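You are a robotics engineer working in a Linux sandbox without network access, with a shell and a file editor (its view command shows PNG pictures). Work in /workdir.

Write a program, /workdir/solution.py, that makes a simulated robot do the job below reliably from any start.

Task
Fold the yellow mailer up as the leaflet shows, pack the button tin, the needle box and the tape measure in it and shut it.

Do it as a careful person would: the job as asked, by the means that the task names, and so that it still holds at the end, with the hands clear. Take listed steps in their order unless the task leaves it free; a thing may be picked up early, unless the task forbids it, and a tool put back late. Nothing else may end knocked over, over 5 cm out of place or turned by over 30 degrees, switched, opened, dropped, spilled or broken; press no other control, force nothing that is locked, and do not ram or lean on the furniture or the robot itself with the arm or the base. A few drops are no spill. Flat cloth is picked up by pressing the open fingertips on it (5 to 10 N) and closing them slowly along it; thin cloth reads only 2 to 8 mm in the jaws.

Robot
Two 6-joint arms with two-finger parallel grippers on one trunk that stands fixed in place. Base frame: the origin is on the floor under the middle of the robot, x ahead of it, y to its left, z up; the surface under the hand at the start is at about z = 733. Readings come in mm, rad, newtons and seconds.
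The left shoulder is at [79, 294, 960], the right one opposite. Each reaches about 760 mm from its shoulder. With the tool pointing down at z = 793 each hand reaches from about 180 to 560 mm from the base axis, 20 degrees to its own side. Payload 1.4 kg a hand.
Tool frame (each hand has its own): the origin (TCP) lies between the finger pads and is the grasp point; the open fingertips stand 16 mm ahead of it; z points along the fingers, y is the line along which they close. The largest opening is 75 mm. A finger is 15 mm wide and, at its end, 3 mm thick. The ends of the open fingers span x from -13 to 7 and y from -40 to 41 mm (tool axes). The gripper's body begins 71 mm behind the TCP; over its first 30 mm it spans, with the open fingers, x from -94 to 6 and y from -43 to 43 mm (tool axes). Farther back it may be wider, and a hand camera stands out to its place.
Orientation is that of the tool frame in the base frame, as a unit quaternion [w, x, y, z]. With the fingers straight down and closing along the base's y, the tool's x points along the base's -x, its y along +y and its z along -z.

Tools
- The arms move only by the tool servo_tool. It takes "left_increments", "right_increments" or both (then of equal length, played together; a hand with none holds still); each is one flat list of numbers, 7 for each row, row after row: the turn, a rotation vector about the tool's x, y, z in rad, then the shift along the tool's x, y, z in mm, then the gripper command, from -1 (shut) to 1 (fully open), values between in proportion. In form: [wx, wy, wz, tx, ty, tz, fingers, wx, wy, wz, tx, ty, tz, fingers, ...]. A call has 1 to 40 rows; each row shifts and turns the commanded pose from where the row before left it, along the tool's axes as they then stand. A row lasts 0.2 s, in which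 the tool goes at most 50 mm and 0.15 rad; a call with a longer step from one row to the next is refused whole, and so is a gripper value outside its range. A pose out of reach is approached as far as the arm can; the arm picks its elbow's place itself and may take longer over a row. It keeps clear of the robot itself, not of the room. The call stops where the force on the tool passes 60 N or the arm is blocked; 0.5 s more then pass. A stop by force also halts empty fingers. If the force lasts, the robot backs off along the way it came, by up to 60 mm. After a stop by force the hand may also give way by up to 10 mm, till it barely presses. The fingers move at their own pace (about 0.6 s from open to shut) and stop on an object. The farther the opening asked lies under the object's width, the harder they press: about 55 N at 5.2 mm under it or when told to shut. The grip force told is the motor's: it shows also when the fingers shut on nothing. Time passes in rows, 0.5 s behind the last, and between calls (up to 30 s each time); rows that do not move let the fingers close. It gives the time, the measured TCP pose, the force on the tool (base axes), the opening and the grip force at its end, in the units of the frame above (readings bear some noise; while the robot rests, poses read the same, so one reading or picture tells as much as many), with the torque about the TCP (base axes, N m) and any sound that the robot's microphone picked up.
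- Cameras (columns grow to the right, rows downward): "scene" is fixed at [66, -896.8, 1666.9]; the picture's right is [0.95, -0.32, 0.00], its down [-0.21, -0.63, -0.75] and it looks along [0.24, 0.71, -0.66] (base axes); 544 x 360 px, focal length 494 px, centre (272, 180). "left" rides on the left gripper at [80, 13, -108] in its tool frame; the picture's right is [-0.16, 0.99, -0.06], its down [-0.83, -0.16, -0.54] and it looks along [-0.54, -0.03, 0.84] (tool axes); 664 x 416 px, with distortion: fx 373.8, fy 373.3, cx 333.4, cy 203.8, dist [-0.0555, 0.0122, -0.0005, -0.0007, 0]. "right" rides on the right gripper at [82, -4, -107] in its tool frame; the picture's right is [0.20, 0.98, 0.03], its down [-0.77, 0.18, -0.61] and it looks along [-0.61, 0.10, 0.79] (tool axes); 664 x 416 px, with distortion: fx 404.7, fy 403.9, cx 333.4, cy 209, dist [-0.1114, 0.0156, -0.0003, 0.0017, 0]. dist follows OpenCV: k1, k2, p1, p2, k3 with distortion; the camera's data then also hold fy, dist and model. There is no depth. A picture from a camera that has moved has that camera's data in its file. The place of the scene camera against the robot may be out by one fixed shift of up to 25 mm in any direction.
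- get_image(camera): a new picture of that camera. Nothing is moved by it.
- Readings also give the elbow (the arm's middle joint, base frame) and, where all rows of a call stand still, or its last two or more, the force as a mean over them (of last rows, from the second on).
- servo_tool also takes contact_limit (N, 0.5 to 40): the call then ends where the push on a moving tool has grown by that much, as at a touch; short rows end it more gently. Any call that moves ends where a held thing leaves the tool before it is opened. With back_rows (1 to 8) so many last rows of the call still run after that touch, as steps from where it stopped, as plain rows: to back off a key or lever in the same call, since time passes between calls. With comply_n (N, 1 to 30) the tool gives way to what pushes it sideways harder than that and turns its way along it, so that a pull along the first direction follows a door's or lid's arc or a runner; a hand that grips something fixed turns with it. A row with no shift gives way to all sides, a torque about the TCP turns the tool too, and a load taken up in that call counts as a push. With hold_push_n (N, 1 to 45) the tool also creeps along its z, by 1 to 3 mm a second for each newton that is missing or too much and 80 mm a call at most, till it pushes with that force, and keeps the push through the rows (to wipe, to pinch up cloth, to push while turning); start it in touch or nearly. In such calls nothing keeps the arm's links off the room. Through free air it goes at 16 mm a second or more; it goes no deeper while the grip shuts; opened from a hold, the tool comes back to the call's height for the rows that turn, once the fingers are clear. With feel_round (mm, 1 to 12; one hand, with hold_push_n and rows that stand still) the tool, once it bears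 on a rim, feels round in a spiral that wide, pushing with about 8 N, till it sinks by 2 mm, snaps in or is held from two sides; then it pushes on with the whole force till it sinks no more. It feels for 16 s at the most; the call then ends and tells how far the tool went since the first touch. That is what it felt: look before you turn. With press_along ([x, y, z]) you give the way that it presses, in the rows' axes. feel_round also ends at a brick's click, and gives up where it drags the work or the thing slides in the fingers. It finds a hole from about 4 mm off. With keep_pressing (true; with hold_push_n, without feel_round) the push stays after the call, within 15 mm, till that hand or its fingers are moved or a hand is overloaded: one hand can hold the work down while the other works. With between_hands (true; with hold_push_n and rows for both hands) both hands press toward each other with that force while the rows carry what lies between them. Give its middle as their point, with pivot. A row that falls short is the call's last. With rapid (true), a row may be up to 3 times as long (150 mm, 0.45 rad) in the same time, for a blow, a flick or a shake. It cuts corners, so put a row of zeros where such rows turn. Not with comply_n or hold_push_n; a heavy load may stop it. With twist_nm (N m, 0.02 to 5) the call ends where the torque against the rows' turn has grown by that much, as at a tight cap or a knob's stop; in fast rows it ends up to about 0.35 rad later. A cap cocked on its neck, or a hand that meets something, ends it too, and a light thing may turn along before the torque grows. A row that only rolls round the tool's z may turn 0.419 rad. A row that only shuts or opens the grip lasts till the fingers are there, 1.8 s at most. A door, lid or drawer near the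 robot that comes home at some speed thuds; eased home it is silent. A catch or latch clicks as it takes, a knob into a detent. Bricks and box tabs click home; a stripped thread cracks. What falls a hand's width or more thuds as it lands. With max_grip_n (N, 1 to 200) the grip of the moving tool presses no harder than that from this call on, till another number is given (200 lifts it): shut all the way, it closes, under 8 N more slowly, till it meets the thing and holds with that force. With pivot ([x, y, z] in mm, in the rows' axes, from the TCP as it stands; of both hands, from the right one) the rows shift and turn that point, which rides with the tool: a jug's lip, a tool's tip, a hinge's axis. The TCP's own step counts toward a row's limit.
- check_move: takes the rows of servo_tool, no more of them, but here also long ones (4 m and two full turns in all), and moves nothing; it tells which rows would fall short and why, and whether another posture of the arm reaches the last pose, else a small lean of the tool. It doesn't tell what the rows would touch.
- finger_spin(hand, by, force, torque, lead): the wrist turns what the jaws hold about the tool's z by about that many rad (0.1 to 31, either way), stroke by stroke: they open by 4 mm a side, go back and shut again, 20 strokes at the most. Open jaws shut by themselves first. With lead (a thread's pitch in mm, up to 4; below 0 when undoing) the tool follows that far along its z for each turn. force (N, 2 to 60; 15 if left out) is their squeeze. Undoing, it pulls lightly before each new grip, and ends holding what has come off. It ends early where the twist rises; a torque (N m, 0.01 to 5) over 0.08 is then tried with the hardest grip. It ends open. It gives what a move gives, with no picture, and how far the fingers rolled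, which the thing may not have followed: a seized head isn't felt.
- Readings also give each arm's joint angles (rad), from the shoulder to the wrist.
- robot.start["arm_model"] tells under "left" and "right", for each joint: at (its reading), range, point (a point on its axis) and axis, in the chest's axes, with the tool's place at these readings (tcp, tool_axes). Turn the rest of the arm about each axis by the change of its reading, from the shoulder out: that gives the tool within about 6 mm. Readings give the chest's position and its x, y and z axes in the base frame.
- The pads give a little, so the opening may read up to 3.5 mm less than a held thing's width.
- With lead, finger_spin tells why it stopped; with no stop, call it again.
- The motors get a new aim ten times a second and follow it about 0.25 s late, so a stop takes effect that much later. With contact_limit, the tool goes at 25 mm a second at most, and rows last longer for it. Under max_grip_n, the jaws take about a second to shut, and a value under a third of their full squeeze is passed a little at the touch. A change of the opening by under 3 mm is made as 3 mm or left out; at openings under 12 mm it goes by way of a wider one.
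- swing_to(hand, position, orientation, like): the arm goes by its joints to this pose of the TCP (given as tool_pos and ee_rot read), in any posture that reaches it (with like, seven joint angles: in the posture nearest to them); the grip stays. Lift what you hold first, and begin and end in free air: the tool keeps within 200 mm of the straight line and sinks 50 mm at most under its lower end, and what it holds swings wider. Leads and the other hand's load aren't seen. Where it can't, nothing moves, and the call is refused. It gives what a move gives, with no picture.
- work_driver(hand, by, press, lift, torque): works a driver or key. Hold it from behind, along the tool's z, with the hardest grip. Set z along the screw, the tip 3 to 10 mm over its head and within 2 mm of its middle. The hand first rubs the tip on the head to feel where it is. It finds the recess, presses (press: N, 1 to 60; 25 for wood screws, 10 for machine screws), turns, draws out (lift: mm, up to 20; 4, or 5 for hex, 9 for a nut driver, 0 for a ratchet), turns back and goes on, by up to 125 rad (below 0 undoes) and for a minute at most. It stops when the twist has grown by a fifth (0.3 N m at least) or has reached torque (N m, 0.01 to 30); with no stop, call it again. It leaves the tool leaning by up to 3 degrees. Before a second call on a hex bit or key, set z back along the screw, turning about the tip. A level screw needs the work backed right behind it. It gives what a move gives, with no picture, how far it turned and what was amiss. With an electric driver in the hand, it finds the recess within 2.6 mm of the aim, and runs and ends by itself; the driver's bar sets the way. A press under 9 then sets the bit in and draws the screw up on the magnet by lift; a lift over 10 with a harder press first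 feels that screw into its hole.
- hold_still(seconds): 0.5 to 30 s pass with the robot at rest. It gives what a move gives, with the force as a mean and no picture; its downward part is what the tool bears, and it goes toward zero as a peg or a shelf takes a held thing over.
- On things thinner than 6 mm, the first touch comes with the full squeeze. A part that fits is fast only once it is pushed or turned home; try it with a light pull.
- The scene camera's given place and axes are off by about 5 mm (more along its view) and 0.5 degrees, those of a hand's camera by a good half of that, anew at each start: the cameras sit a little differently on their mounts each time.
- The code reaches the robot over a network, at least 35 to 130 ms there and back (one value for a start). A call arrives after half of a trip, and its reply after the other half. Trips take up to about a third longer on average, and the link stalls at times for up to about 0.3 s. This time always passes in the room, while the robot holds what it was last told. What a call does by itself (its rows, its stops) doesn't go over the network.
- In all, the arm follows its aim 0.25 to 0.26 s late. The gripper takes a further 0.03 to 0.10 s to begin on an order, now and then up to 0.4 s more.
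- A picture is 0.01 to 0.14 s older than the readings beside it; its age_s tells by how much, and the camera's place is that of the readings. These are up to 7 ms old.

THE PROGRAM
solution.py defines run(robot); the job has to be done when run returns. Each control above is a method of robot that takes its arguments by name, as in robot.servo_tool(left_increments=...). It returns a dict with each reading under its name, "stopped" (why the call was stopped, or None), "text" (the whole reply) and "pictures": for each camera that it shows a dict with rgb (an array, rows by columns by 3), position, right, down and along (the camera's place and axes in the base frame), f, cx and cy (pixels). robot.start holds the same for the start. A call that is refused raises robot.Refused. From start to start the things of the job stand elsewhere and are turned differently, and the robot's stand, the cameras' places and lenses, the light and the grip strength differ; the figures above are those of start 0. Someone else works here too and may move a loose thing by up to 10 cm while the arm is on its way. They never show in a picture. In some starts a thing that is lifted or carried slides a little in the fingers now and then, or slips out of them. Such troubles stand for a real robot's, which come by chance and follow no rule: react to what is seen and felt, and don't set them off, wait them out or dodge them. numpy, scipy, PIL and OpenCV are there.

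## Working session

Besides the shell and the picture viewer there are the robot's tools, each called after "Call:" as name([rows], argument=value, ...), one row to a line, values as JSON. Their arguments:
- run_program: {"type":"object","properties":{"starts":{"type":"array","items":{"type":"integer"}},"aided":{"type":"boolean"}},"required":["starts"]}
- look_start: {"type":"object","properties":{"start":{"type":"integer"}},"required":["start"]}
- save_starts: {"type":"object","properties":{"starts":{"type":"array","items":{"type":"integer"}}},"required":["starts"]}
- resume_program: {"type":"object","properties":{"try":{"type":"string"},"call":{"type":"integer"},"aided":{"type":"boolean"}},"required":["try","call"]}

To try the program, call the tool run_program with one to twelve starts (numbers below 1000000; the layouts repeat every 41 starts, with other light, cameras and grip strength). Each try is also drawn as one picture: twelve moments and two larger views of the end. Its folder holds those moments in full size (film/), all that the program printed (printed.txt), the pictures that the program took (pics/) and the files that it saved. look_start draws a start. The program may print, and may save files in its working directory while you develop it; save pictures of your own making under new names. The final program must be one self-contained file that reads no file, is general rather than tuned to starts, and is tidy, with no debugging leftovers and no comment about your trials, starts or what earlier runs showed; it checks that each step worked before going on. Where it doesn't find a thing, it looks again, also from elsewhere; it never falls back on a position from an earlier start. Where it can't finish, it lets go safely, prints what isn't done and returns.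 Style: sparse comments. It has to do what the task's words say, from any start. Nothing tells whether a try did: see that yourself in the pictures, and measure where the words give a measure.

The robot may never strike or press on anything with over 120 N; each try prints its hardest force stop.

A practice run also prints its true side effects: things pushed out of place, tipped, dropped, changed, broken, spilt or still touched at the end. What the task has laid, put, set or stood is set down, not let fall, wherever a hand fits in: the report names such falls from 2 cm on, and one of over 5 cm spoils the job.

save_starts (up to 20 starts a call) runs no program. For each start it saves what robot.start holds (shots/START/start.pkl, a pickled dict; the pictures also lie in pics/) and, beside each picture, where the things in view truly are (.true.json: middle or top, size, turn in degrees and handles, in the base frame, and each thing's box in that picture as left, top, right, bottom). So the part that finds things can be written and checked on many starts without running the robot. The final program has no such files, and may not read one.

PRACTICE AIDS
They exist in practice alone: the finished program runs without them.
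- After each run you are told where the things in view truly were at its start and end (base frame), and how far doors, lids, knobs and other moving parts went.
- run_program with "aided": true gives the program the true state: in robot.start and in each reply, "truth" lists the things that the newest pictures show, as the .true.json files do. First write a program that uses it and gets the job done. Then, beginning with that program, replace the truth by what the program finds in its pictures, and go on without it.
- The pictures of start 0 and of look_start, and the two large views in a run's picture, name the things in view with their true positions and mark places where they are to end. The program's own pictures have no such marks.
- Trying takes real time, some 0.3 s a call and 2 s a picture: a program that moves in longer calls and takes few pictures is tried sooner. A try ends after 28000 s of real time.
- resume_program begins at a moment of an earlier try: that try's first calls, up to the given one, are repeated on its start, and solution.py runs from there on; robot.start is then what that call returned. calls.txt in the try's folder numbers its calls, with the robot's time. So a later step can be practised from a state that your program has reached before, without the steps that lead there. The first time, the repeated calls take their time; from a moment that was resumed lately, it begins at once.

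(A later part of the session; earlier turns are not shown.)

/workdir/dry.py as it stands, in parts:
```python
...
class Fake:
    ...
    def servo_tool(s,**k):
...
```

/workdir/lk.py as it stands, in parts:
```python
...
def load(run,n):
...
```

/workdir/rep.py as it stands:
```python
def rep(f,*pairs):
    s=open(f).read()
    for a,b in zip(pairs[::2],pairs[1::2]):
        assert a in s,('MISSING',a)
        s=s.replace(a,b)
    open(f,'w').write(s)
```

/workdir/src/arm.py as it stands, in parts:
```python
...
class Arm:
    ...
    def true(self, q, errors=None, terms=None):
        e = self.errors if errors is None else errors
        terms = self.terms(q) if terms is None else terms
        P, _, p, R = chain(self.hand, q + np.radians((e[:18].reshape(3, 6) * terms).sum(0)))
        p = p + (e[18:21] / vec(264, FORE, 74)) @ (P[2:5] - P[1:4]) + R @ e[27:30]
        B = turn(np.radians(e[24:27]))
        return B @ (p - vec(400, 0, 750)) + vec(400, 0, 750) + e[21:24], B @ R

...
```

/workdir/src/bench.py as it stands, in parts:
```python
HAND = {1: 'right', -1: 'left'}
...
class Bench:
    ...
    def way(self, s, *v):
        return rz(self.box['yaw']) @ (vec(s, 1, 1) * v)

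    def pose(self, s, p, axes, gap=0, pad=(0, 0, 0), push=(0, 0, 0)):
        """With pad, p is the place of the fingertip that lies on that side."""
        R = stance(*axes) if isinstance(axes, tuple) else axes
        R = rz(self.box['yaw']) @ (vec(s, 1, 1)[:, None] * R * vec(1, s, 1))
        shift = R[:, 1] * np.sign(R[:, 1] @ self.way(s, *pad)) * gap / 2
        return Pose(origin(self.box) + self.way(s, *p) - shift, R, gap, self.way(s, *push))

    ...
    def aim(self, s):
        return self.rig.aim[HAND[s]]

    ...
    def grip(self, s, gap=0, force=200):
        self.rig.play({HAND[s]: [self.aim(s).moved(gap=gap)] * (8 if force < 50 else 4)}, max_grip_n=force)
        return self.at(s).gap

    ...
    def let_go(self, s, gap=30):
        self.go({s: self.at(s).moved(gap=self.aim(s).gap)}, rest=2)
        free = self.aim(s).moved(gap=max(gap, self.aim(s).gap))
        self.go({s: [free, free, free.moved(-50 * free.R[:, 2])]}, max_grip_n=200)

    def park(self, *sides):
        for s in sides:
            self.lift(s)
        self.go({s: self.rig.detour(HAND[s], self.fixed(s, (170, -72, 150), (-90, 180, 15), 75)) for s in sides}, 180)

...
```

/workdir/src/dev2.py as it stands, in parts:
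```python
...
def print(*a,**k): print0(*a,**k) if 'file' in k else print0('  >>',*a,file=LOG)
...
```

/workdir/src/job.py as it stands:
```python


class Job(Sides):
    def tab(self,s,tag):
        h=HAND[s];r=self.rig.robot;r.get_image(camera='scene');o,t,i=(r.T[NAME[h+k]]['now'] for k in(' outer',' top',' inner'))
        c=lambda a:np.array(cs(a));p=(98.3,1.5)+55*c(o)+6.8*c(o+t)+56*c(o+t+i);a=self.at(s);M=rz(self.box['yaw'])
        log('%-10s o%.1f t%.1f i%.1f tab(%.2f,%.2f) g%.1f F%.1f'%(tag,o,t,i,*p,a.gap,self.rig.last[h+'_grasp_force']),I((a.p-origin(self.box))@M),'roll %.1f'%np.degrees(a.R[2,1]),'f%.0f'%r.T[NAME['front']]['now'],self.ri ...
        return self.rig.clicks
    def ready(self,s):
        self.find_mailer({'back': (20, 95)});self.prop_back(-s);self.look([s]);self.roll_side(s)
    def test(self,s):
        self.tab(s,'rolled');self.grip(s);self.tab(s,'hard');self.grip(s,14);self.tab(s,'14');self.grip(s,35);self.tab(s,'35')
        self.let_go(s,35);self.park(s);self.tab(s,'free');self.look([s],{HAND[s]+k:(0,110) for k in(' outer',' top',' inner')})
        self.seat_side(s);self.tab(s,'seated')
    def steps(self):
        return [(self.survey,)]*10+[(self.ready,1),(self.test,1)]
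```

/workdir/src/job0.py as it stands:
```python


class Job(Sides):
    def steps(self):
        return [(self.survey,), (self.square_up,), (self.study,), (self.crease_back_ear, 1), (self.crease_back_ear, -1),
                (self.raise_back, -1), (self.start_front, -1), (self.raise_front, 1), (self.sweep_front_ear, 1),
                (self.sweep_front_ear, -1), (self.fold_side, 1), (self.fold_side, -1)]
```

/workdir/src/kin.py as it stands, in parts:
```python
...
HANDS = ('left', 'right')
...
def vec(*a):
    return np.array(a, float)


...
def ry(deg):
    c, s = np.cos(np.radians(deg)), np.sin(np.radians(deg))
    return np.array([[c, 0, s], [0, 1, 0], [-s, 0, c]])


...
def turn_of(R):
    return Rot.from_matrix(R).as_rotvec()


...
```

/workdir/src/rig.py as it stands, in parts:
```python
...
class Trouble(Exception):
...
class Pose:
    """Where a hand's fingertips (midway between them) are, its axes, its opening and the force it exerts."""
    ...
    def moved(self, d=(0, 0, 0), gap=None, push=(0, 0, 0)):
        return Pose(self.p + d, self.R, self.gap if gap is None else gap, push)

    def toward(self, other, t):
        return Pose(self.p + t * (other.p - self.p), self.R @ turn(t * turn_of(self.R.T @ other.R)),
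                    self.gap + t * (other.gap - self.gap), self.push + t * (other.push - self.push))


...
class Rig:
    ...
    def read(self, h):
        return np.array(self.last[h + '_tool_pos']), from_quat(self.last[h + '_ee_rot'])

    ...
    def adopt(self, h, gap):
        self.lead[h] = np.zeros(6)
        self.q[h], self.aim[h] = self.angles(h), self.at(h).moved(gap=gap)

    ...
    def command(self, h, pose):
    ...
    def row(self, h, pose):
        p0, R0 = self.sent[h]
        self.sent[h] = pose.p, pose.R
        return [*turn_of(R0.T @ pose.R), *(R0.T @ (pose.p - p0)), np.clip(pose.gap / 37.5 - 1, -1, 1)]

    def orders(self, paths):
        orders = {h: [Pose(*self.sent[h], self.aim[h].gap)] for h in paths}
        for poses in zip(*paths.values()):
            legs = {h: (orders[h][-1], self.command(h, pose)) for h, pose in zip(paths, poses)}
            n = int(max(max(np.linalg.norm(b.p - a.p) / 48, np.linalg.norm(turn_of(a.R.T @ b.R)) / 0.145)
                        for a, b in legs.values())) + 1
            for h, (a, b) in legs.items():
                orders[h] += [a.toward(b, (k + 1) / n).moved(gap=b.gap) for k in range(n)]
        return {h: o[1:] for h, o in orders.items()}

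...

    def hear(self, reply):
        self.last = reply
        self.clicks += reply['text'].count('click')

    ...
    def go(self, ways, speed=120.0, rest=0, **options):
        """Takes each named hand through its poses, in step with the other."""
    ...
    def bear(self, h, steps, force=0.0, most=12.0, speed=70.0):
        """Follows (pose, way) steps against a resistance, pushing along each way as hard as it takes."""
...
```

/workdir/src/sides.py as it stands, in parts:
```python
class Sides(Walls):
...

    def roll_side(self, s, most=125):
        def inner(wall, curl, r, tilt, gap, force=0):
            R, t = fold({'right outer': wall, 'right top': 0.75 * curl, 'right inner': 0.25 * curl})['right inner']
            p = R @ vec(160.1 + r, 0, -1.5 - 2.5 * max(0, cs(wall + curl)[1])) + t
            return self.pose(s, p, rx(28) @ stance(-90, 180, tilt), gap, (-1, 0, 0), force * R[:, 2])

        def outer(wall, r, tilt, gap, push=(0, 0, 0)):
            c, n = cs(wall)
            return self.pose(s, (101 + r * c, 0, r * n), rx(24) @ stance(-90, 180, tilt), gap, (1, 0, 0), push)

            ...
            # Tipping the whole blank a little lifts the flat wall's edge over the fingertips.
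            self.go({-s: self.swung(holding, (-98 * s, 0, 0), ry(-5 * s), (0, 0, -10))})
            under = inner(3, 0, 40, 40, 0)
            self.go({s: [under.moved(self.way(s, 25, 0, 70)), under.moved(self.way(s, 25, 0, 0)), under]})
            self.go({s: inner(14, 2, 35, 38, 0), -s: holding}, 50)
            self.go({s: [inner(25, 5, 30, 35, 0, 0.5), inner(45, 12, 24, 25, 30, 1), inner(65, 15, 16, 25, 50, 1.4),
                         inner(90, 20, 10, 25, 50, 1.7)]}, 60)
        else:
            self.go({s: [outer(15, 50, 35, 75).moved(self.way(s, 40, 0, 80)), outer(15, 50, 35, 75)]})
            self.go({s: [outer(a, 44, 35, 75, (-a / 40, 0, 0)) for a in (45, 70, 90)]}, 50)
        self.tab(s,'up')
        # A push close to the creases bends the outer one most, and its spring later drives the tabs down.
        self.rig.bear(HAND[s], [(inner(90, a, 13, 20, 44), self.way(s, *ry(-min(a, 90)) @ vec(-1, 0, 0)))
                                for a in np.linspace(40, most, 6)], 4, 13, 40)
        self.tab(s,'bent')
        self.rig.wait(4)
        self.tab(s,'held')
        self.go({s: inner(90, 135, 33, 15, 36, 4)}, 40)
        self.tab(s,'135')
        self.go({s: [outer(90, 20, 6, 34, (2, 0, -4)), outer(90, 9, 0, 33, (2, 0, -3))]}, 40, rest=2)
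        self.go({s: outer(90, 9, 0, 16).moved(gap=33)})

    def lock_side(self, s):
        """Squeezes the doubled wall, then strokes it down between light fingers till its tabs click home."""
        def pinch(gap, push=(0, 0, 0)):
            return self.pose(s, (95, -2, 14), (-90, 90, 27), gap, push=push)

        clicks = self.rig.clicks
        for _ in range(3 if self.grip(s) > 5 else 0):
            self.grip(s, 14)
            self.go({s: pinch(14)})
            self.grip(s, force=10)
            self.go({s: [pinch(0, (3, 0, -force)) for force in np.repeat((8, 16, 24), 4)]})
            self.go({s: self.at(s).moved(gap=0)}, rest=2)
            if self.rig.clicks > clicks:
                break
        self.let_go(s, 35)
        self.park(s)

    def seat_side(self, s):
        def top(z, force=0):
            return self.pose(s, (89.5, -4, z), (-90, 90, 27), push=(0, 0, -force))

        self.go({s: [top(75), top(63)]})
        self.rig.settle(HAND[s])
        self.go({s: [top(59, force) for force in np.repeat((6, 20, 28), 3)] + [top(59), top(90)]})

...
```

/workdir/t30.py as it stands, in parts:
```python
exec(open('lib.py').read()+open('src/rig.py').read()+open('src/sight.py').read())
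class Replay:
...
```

```bash
cd /workdir; cp src/job0.py src/job.py; python3 - <<'E'
from rep import rep
import re
s=open('src/sides.py').read();s=re.sub(r" *self\.tab\(.*\n","",s)
a=s.index('    def lock_side');b=s.index('    def seat_side')
s=s[:a]+'''    def lock_side(self, s):
        """Squeezes the doubled wall; if its tabs don't click home, strokes it down between light fingers."""
        def pinch(gap, force=0):
            return self.pose(s, (95, -2, 16), (-90, 90, 27), gap, push=(0, 0, -force))

        clicks = self.rig.clicks
        if self.grip(s) > 5 and self.grip(s, 14) and self.rig.clicks == clicks:
            self.go({s: pinch(14)})
            self.grip(s, force=10)
            self.go({s: pinch(0, 22)}, rest=4)
        self.let_go(s, 35)
        self.park(s)

'''+s[b:]
open('src/sides.py','w').write(s)
rep('src/sides.py',"def roll_side(self, s, most=125):","def roll_side(self, s):",'''        # A push close to the creases bends the outer one most, and its spring later drives the tabs down.
        self.rig.bear(HAND[s], [(inner(90, a, 13, 20, 44), self.way(s, *ry(-min(a, 90)) @ vec(-1, 0, 0)))
                                for a in np.linspace(40, most, 6)], 4, 13, 40)
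''','''            self.go({s: inner(90, 70, 13, 30, 44)}, 50)
        # A push close to the creases bends the outer one most, and its spring later drives the tabs down.
        self.rig.bear(HAND[s], [(inner(90, a, 13, 20, 44), self.way(s, *ry(-min(a, 90)) @ vec(-1, 0, 0)))
                                for a in np.linspace(40 if wall < 22 else 90, 125, 6)], 4, 13, 40)
''',"outer(15, 50, 35, 75).moved(self.way(s, 40, 0, 80)), outer(15, 50, 35, 75)]","outer(30, 80, 35, 75).moved(self.way(s, 40, 0, 60)), outer(30, 80, 35, 75)]","for a in (45, 70, 90)]","for a in (60, 75, 90)]")
s=open('src/rig.py').read()
a=s.index('    def orders');b=s.index('    def hear')
s=s[:a]+'''    def paced(self, orders):
        """The same orders, with steps put in where they lie more than a row apart."""
        steps = {h: [Pose(*self.sent[h])] for h in orders}
        for poses in zip(*orders.values()):
            legs = {h: (steps[h][-1], pose) for h, pose in zip(orders, poses)}
            n = int(max(max(np.linalg.norm(b.p - a.p) / 48, np.linalg.norm(turn_of(a.R.T @ b.R)) / 0.145)
                        for a, b in legs.values())) + 1
            for h, (a, b) in legs.items():
                steps[h] += [a.toward(b, (k + 1) / n).moved(gap=b.gap) for k in range(n)]
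        return {h: poses[1:] for h, poses in steps.items()}

    def send(self, orders, options):
        """Plays the first of these orders; gives those that are left."""
        orders, sent, done = self.paced(orders), dict(self.sent), 40
        rows = {h + '_increments': [float(x) for pose in poses[:done] for x in self.row(h, pose)]
                for h, poses in orders.items()}
        try:
            self.hear(self.robot.servo_tool(**rows, **options))
        except self.robot.Refused as why:
            self.sent = sent
            raise Trouble(str(why))
        stopped = self.last['stopped']
        if stopped or 'short' in self.last['text']:
            self.sent = {h: self.read(h) for h in HANDS}
            if 'left the tool' not in str(stopped):
                raise Trouble('a move was cut short: %s' % stopped)
            # A stop also takes the push off the hand that holds the work.
            done = int(stopped.split('row')[1].split()[0])
            count = max(map(len, orders.values()))
            orders = {h: orders.get(h, [Pose(*sent[h], self.aim[h].gap)] * count) for h in HANDS}
            orders = {h: poses + poses[-1:] for h, poses in orders.items()}
        return {h: poses[done:] for h, poses in orders.items()}

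    def play(self, paths, **options):
        gaps = {h: self.aim[h].gap for h in HANDS}
        try:
            orders = {h: [self.command(h, pose) for pose in path] for h, path in paths.items()}
            while all(orders.values()):
                orders = self.send(orders, options)
        except Trouble:
            for h in HANDS:
                self.adopt(h, gaps[h] and self.last[h + '_opening'])
            raise

'''+s[b:]
open('src/rig.py','w').write(s)
E
cat clear.py; sed -n 1,200p runs/064_start37/printed.txt | cut -c1-170 | tail -32
```

```text
exec(open('reach.py').read()+open('src/box.py').read())
from scipy.spatial import cKDTree
np.set_printoptions(precision=1,suppress=True,linewidth=200)
PTS={}
for k,(_,_,_,o) in PANELS.items():
    c=o[:,:2].astype('f4');g=[(x,y,0) for x in np.arange(c[:,0].min(),c[:,0].max(),4) for y in np.arange(c[:,1].min(),c[:,1].max(),4) if cv2.pointPolygonTest(c,(float(x),float(y)),False)>0]
    g+=[a+(b-a)*t for a,b in zip(o,np.roll(o,1,0)) for t in np.linspace(0,1,int(np.linalg.norm(a-b)/2)+2)]
    PTS[k]=np.array(g)
def bx(X,lo,hi):
    d=np.maximum(vec(*lo)-X,X-vec(*hi));return np.linalg.norm(np.maximum(d,0),axis=1)+np.minimum(d.max(1),0)
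def sdf(X,gap):
    x,y,z=X.T;y=abs(y)-gap/2
    t=np.interp(-z,[-16,5,50,71],[2.5,7,25,25]);xb=np.interp(-z,[-16,32,48],[-6,-50,-92])
    d=np.stack([z-16,-71-z,x-6,(xb-x)*.72,-y,(y-t)*.95],1)
    f=np.linalg.norm(np.maximum(d,0),axis=1)+np.minimum(d.max(1),0)
    return dict(fin=f,body=bx(X,(-94,-43,-101),(6,43,-71)),wrist=bx(X,(-76,-32,-200),(-12,32,-100)),cam=bx(X,(0,-15,-135),(101,15,-107)))
def clear(p,st,ang,gap=0,skip=(),lim=8,pad=(0,0,0)):
    R=stance(*st) if isinstance(st,tuple) else st;t=vec(*p)-R[:,1]*np.sign(R[:,1]@vec(*pad))*gap/2-R@TIP;o={}
    for k,(A,b) in fold(ang).items():
        X=(PTS[k]@A.T+b-t)@R
        if k in skip: X=X[X[:,2]<0]
        if len(X):
          for n,d in sdf(X,gap).items():
            if d.min()-1.5<lim:o[k+'/'+n]=round(d.min()-1.5)
    M=rz(-90);c=cloud('right',vec(400,0,735)+M@t,M@R,gap);c=c[((c-vec(400,0,735)-M@t)@M@R)[:,2]<-10]
    if c[:,2].min()-735<lim:o['table']=round(c[:,2].min()-735)
    return o
def cs(a): return np.cos(np.radians(a)),np.sin(np.radians(a))
def chk(p,st,ang,gap=0,skip=(),X=(335,370,400,440),cy=0,pad=(0,0,0)):
    R=stance(*st) if isinstance(st,tuple) else st
    print(np.round(p).astype(int),st if isinstance(st,tuple) else '',*[room(vec(*p)-R[:,1]*np.sign(R[:,1]@vec(*pad))*gap/2,st,cx,cy,gap) for cx in X],clear(p,st,ang,gap,skip,pad=pad))
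def body(p,st,F,cx,cy=0):
    M=rz(-90);R=M@stance(*st);t=vec(cx,cy,735)+M@vec(*p)-R@TIP
    q,r=solve_arm('right',t,R);P,A,p_,R_=chain('right',q);w=np.cross(A,p_+R_@TIP-P)@(M@vec(*F))/STIFFNESS
    t,R=chain('right',q+w)[2:];c=cloud('right',t,R,0)
    return '%4d/%-3d'%(np.hypot(np.maximum(c[:,0]-135,0),np.maximum(abs(c[:,2]-835)-50,0)).min(),np.degrees(min(r,solve_arm('right',t,R)[1])))
def cmd(s,p,st,F,gap=0,cx=437,cy=0):
    h='right' if s>0 else 'left';m=vec(s,1,1);M=rz(-90);R=M@(m[:,None]*(stance(*st) if isinstance(st,tuple) else st)*vec(1,s,1));t=vec(cx,cy,735)+M@(m*p)-R@TIP
    q,r=solve_arm(h,t,R);P,A,p_,R_=chain(h,q);w=np.cross(A,p_+R_@TIP-P)@(M@(m*F))/STIFFNESS
    t2,R2=chain(h,q+w)[2:];c=cloud(h,t2,R2,gap)
    return c,cloud(h,t,R,gap),(c-t2)@R2,min(r,solve_arm(h,t2,R2)[1]),np.hypot(np.maximum(c[:,0]-135,0),np.maximum(abs(c[:,2]-835)-50,0)).min()
def pair(a,b,**k):
    A,B=cmd(-1,*a,**k),cmd(1,*b,**k);d,i=cKDTree(A[0]).query(B[0]);j=d.argmin()
    print(a,b[1],'cc %d'%d[j],A[2][i[j]].round(),B[2][j].round(),'aa %d'%cKDTree(A[1]).query(B[1])[0].min(),'room %d %d body %d %d'%(np.degrees(A[3]),np.degrees(B[3]),A[4],B[4]))
a | lid=68 tuck=115 | box (-6,-2,2) -93 0 | l e(-9,6,-2) F(0,-2,-3) g0 r e(-1,-5,4) F(1,-3,12) g55
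b | lid=84 tuck=95 | box (-6,-7,2) -93 0 | l e(-3,0,-1) F(2,2,-1) g0 r e(0,-9,-5) F(0,1,8) g54
c |  | box (-6,-7,2) -93 0 | l e(0,2,1) F(-2,-2,0) g0 r e(0,-9,-5) F(1,1,10) g54
(80, 2) |  | box (-6,-7,2) -93 0 | l e(-9,-7,-10) F(0,0,1) g0 r e(0,-9,-5) F(0,1,8) g54
(70, 3) | lid=91 tuck=88 | box (-6,-8,2) -93 0 | l e(-11,-10,-12) F(1,-2,0) g0 r e(0,-9,-8) F(-1,1,8) g54
(62, 4) |  | box (-5,-6,2) -93 0 | l e(-9,-9,-6) F(0,-1,2) g0 r e(-1,-2,-4) F(1,-1,0) g54
(60, 8) |  | box (-5,-6,2) -93 0 | l e(-9,-9,-4) F(-2,-2,11) g0 r e(-1,-2,-4) F(0,-1,0) g54
(60, 16) |  | box (-5,-6,2) -93 0 | l e(-7,-9,-4) F(-1,-1,18) g0 r e(-1,-2,-4) F(0,-1,0) g54
up |  | box (-4,-5,2) -93 0 | l e(0,1,1) F(-1,0,-2) g0 r e(-1,-2,-4) F(0,-1,0) g54
late |  | box (-4,-5,2) -93 0 | l e(0,2,1) F(0,1,-1) g0 r e(-1,-2,-4) F(0,-1,-1) g54
CK home(1,) 497
```

```bash
cd /workdir && cut -c1-150 runs/063_start37/printed.txt | tail -22; echo; cut -c1-150 runs/055_start37/printed.txt | tail -22; python3 - <<'E'
import json
for n in(0,7):
  for t in json.load(open(f'shots/{n}/pics/000_scene.true.json')) if 1 else []:
    if 'goal' in str(t.get('name')) or t['name'] in('yellow mailer','yellow mailer inside','yellow mailer lid','yellow mailer tuck flap'): print(t)
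E
```

```text
a | b=91 lid=24 tuck=50 | box (0,-1,2) -85 0 | l e(-2,1,1) F(0,-1,1) g38 r e(-1,-1,2) F(0,1,5) g2
b |  | box (0,-1,2) -85 0 | l e(-1,6,0) F(1,2,2) g0 r e(-1,-1,2) F(-1,0,3) g2
c | tuck=52 | box (0,-1,2) -85 0 | l e(-1,6,0) F(1,1,2) g0 r e(-1,-3,-1) F(0,0,-2) g30
(35, 56) | lid=30 tuck=65 | box (0,-1,2) -85 0 | l e(-2,1,1) F(0,3,2) g0
(45, 57) | lid=40 tuck=66 | box (0,-1,2) -85 0 | l e(-2,2,1) F(0,2,3) g0
(55, 58) | lid=51 | box (0,-1,2) -85 0 | l e(-3,1,-1) F(0,0,3) g0
str | tuck=65 | box (0,0,2) -85 0 | l e(-3,1,-1) F(-1,0,2) g0 r e(0,-2,-4) F(-1,7,-1) g54
CK lower(1,) 432
(55, 58) |  | box (0,0,2) -85 0 | l e(-3,1,-1) F(-1,-1,2) g0 r e(-1,1,2) F(0,5,0) g54
(55, 72) | lid=54 tuck=77 | box (-3,-1,2) -88 0 | l e(-9,1,-6) F(-1,-3,3) g0 r e(-1,-2,2) F(0,6,0) g54
(55, 86) | tuck=93 | box (-5,-3,2) -93 0 | l e(-15,4,-7) F(-4,-5,3) g0 r e(0,-5,2) F(0,11,0) g54
(56, 98) | tuck=104 | box (-6,-2,2) -93 0 | l e(-12,4,-4) F(-3,-5,2) g0 r e(1,-6,3) F(0,5,2) g54
(58, 107) | tuck=116 | box (-6,-2,2) -93 0 | l e(-9,6,0) F(2,-4,1) g0 r e(1,-5,3) F(0,1,5) g54
(64, 107) | lid=59 tuck=121 | box (-6,-2,2) -93 0 | l e(-9,8,2) F(-2,-5,-1) g0 r e(0,-5,4) F(1,3,5) g54
(70, 106) | lid=64 tuck=125 | box (-6,-2,2) -93 0 | l e(-9,11,4) F(-2,-6,2) g0 r e(-1,-5,4) F(0,4,6) g54
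(75, 102) | lid=66 tuck=128 | box (-6,-2,2) -93 0 | l e(-8,15,9) F(3,-3,-1) g0 r e(-1,-5,6) F(1,4,8) g54
CK shut(1,) 465

pinch |  | box (0,-1,2) -86 0 | l e(-1,-1,-3) F(0,-1,0) g2 r e(2,-1,-4) F(0,5,8) g2
115 | LlidW=115 tuck=1 | box (0,-2,3) -86 1 | l e(1,-2,-1) F(-1,-1,-1) g2 r e(1,1,-4) F(-1,1,6) g2
rel | LlidW=65 lid=1 tuck=0 | box (0,-2,3) -86 1 | l e(-2,0,1) F(2,2,-1) g30 r e(1,0,-4) F(1,1,9) g2
in | LlidW=138 lid=-0 | box (0,-2,2) -86 0 | l e(5,-4,3) F(-2,-5,1) g37 r e(1,-2,-4) F(2,0,6) g2
sq | LlidW=154 | box (-1,-1,2) -86 0 | l e(1,-1,2) F(-2,-3,1) g26 r e(0,-1,-4) F(1,0,6) g2
rel | LlidW=88 | box (-1,-2,2) -86 0 | l e(-1,2,1) F(1,1,-1) g70 r e(1,-1,-4) F(0,1,7) g2
free |  | box (-1,-1,2) -86 0 |
CK wing(-1,) 380
clamp |  | box (0,-3,2) -85 0 | l e(-3,-1,-2) F(0,1,19) g2
94 | b=86 lid=-9 tuck=91 | box (0,-3,2) -85 0 | l e(-3,-1,-2) F(-1,-2,17) g2 r e(1,-3,-2) F(2,-2,4) g2
rel | b=89 lid=-1 tuck=45 | box (0,-3,2) -85 0 |
CK tuck(1,) 399
45 | b=91 lid=27 tuck=81 | box (-1,-14,2) -84 0 | l e(-15,-8,-20) F(1,1,1) g0 r e(-7,4,14) F(-1,2,4) g0
stop |  | box (-1,-13,2) -84 0 | l e(-3,-1,-3) F(-1,-1,0) g0 r e(-7,4,13) F(-1,1,3) g0
(54, 70) | lid=51 | box (5,0,2) -83 0 | l e(-2,-5,1) F(0,5,-1) g0 r e(3,1,-2) F(1,-3,4) g0
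(59, 85) | lid=60 tuck=92 | box (8,0,2) -80 0 | l e(-3,-7,0) F(-1,2,0) g0 r e(9,-2,-8) F(1,-3,4) g0
(63, 96) | lid=28 tuck=49 | box (15,-29,2) -73 0 | l e(-1,-40,-6) F(0,0,0) g0 r e(16,9,-4) F(2,0,4) g0
(66, 104) |  | box (18,-37,2) -71 0 | l e(-2,-50,-8) F(0,1,0) g0 r e(19,13,0) F(0,-1,3) g0
(69, 104) |  | box (18,-38,2) -71 0 | l e(-2,-50,-8) F(0,0,0) g0 r e(17,16,3) F(2,-1,1) g0
(72, 102) |  | box (18,-38,2) -71 0 | l e(-3,-51,-8) F(-1,-1,1) g0 r e(16,17,4) F(0,0,2) g0
rel |  | box (18,-38,2) -71 0 | l e(-1,-5,-3) F(0,0,0) g0 r e(2,-2,0) F(0,1,-1) g0
CK shut(1,) 439Traceback (most recent call last):
  File "<stdin>", line 4, in <module>
AttributeError: 'str' object has no attribute 'get'
```

```bash
cd /workdir && ls && ls src && cat b.sh && wc -l src/*.py
```

```text
__pycache__
b.sh
cal.pkl
cal65.pkl
ck
ck2
clear.py
crop.py
d1.py
d2.py
d3.py
d4.py
devcal.pkl
devcal.py
dr.sh
dry.py
drysteps.py
keep.pkl
lg.sh
lib.py
lk.py
lk2.py
lk3.py
log.pkl
mont.py
old
pics
reach.py
rep.py
runs
shots
solution.py
src
start0
stiff.pkl
t.py
t0.py
t1.py
t10.py
t11.py
t12.py
t13.py
t2.py
t20.py
t21.py
t22.py
t23.py
t24.py
t25.py
t26.py
t27.py
t3.py
t30.py
t31.py
t32.py
t33.py
t34.py
t35.py
t36.py
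t4.py
t5.py
t6.py
t7.py
t8.py
t9.py
v.sh
arm.py
bench.py
box.py
cam.py
dev.py
dev2.py
e1.py
e10.py
e11.py
e12.py
e13.py
e13_full.py
e14.py
e2.py
e3.py
e4.py
e5.py
e6.py
e7.py
e8.py
e9.py
job.py
job0.py
kin.py
rig.py
rig0.py
setup.py
sides.py
sight.py
table.py
track.py
walls.py
# b.sh [STOP [TRACE [CAMS]]] dev build; b.sh final
P="kin cam arm box rig track sight table bench setup walls sides pack lid job"
for k in $P; do [ -f src/$k.py ] && cat src/$k.py; done > solution.py
[ "$1" = final ] || { cat src/dev2.py; echo "STOP=${1:-99};TRACE='$2'.split();CAMS='${3:-scene}'.split()"; } >> solution.py
python3 -m py_compile solution.py
    58 src/arm.py
   134 src/bench.py
    44 src/box.py
    58 src/cam.py
    56 src/dev.py
    82 src/dev2.py
    37 src/e1.py
    29 src/e10.py
    15 src/e11.py
    58 src/e12.py
   218 src/e13.py
   218 src/e13_full.py
    13 src/e14.py
    24 src/e2.py
    13 src/e3.py
    13 src/e4.py
    27 src/e5.py
    17 src/e6.py
    17 src/e7.py
    16 src/e8.py
    50 src/e9.py
     7 src/job.py
     7 src/job0.py
    86 src/kin.py
   189 src/rig.py
    30 src/rig0.py
   275 src/setup.py
    91 src/sides.py
   126 src/sight.py
   114 src/table.py
   166 src/track.py
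   151 src/walls.py
  2439 total
```

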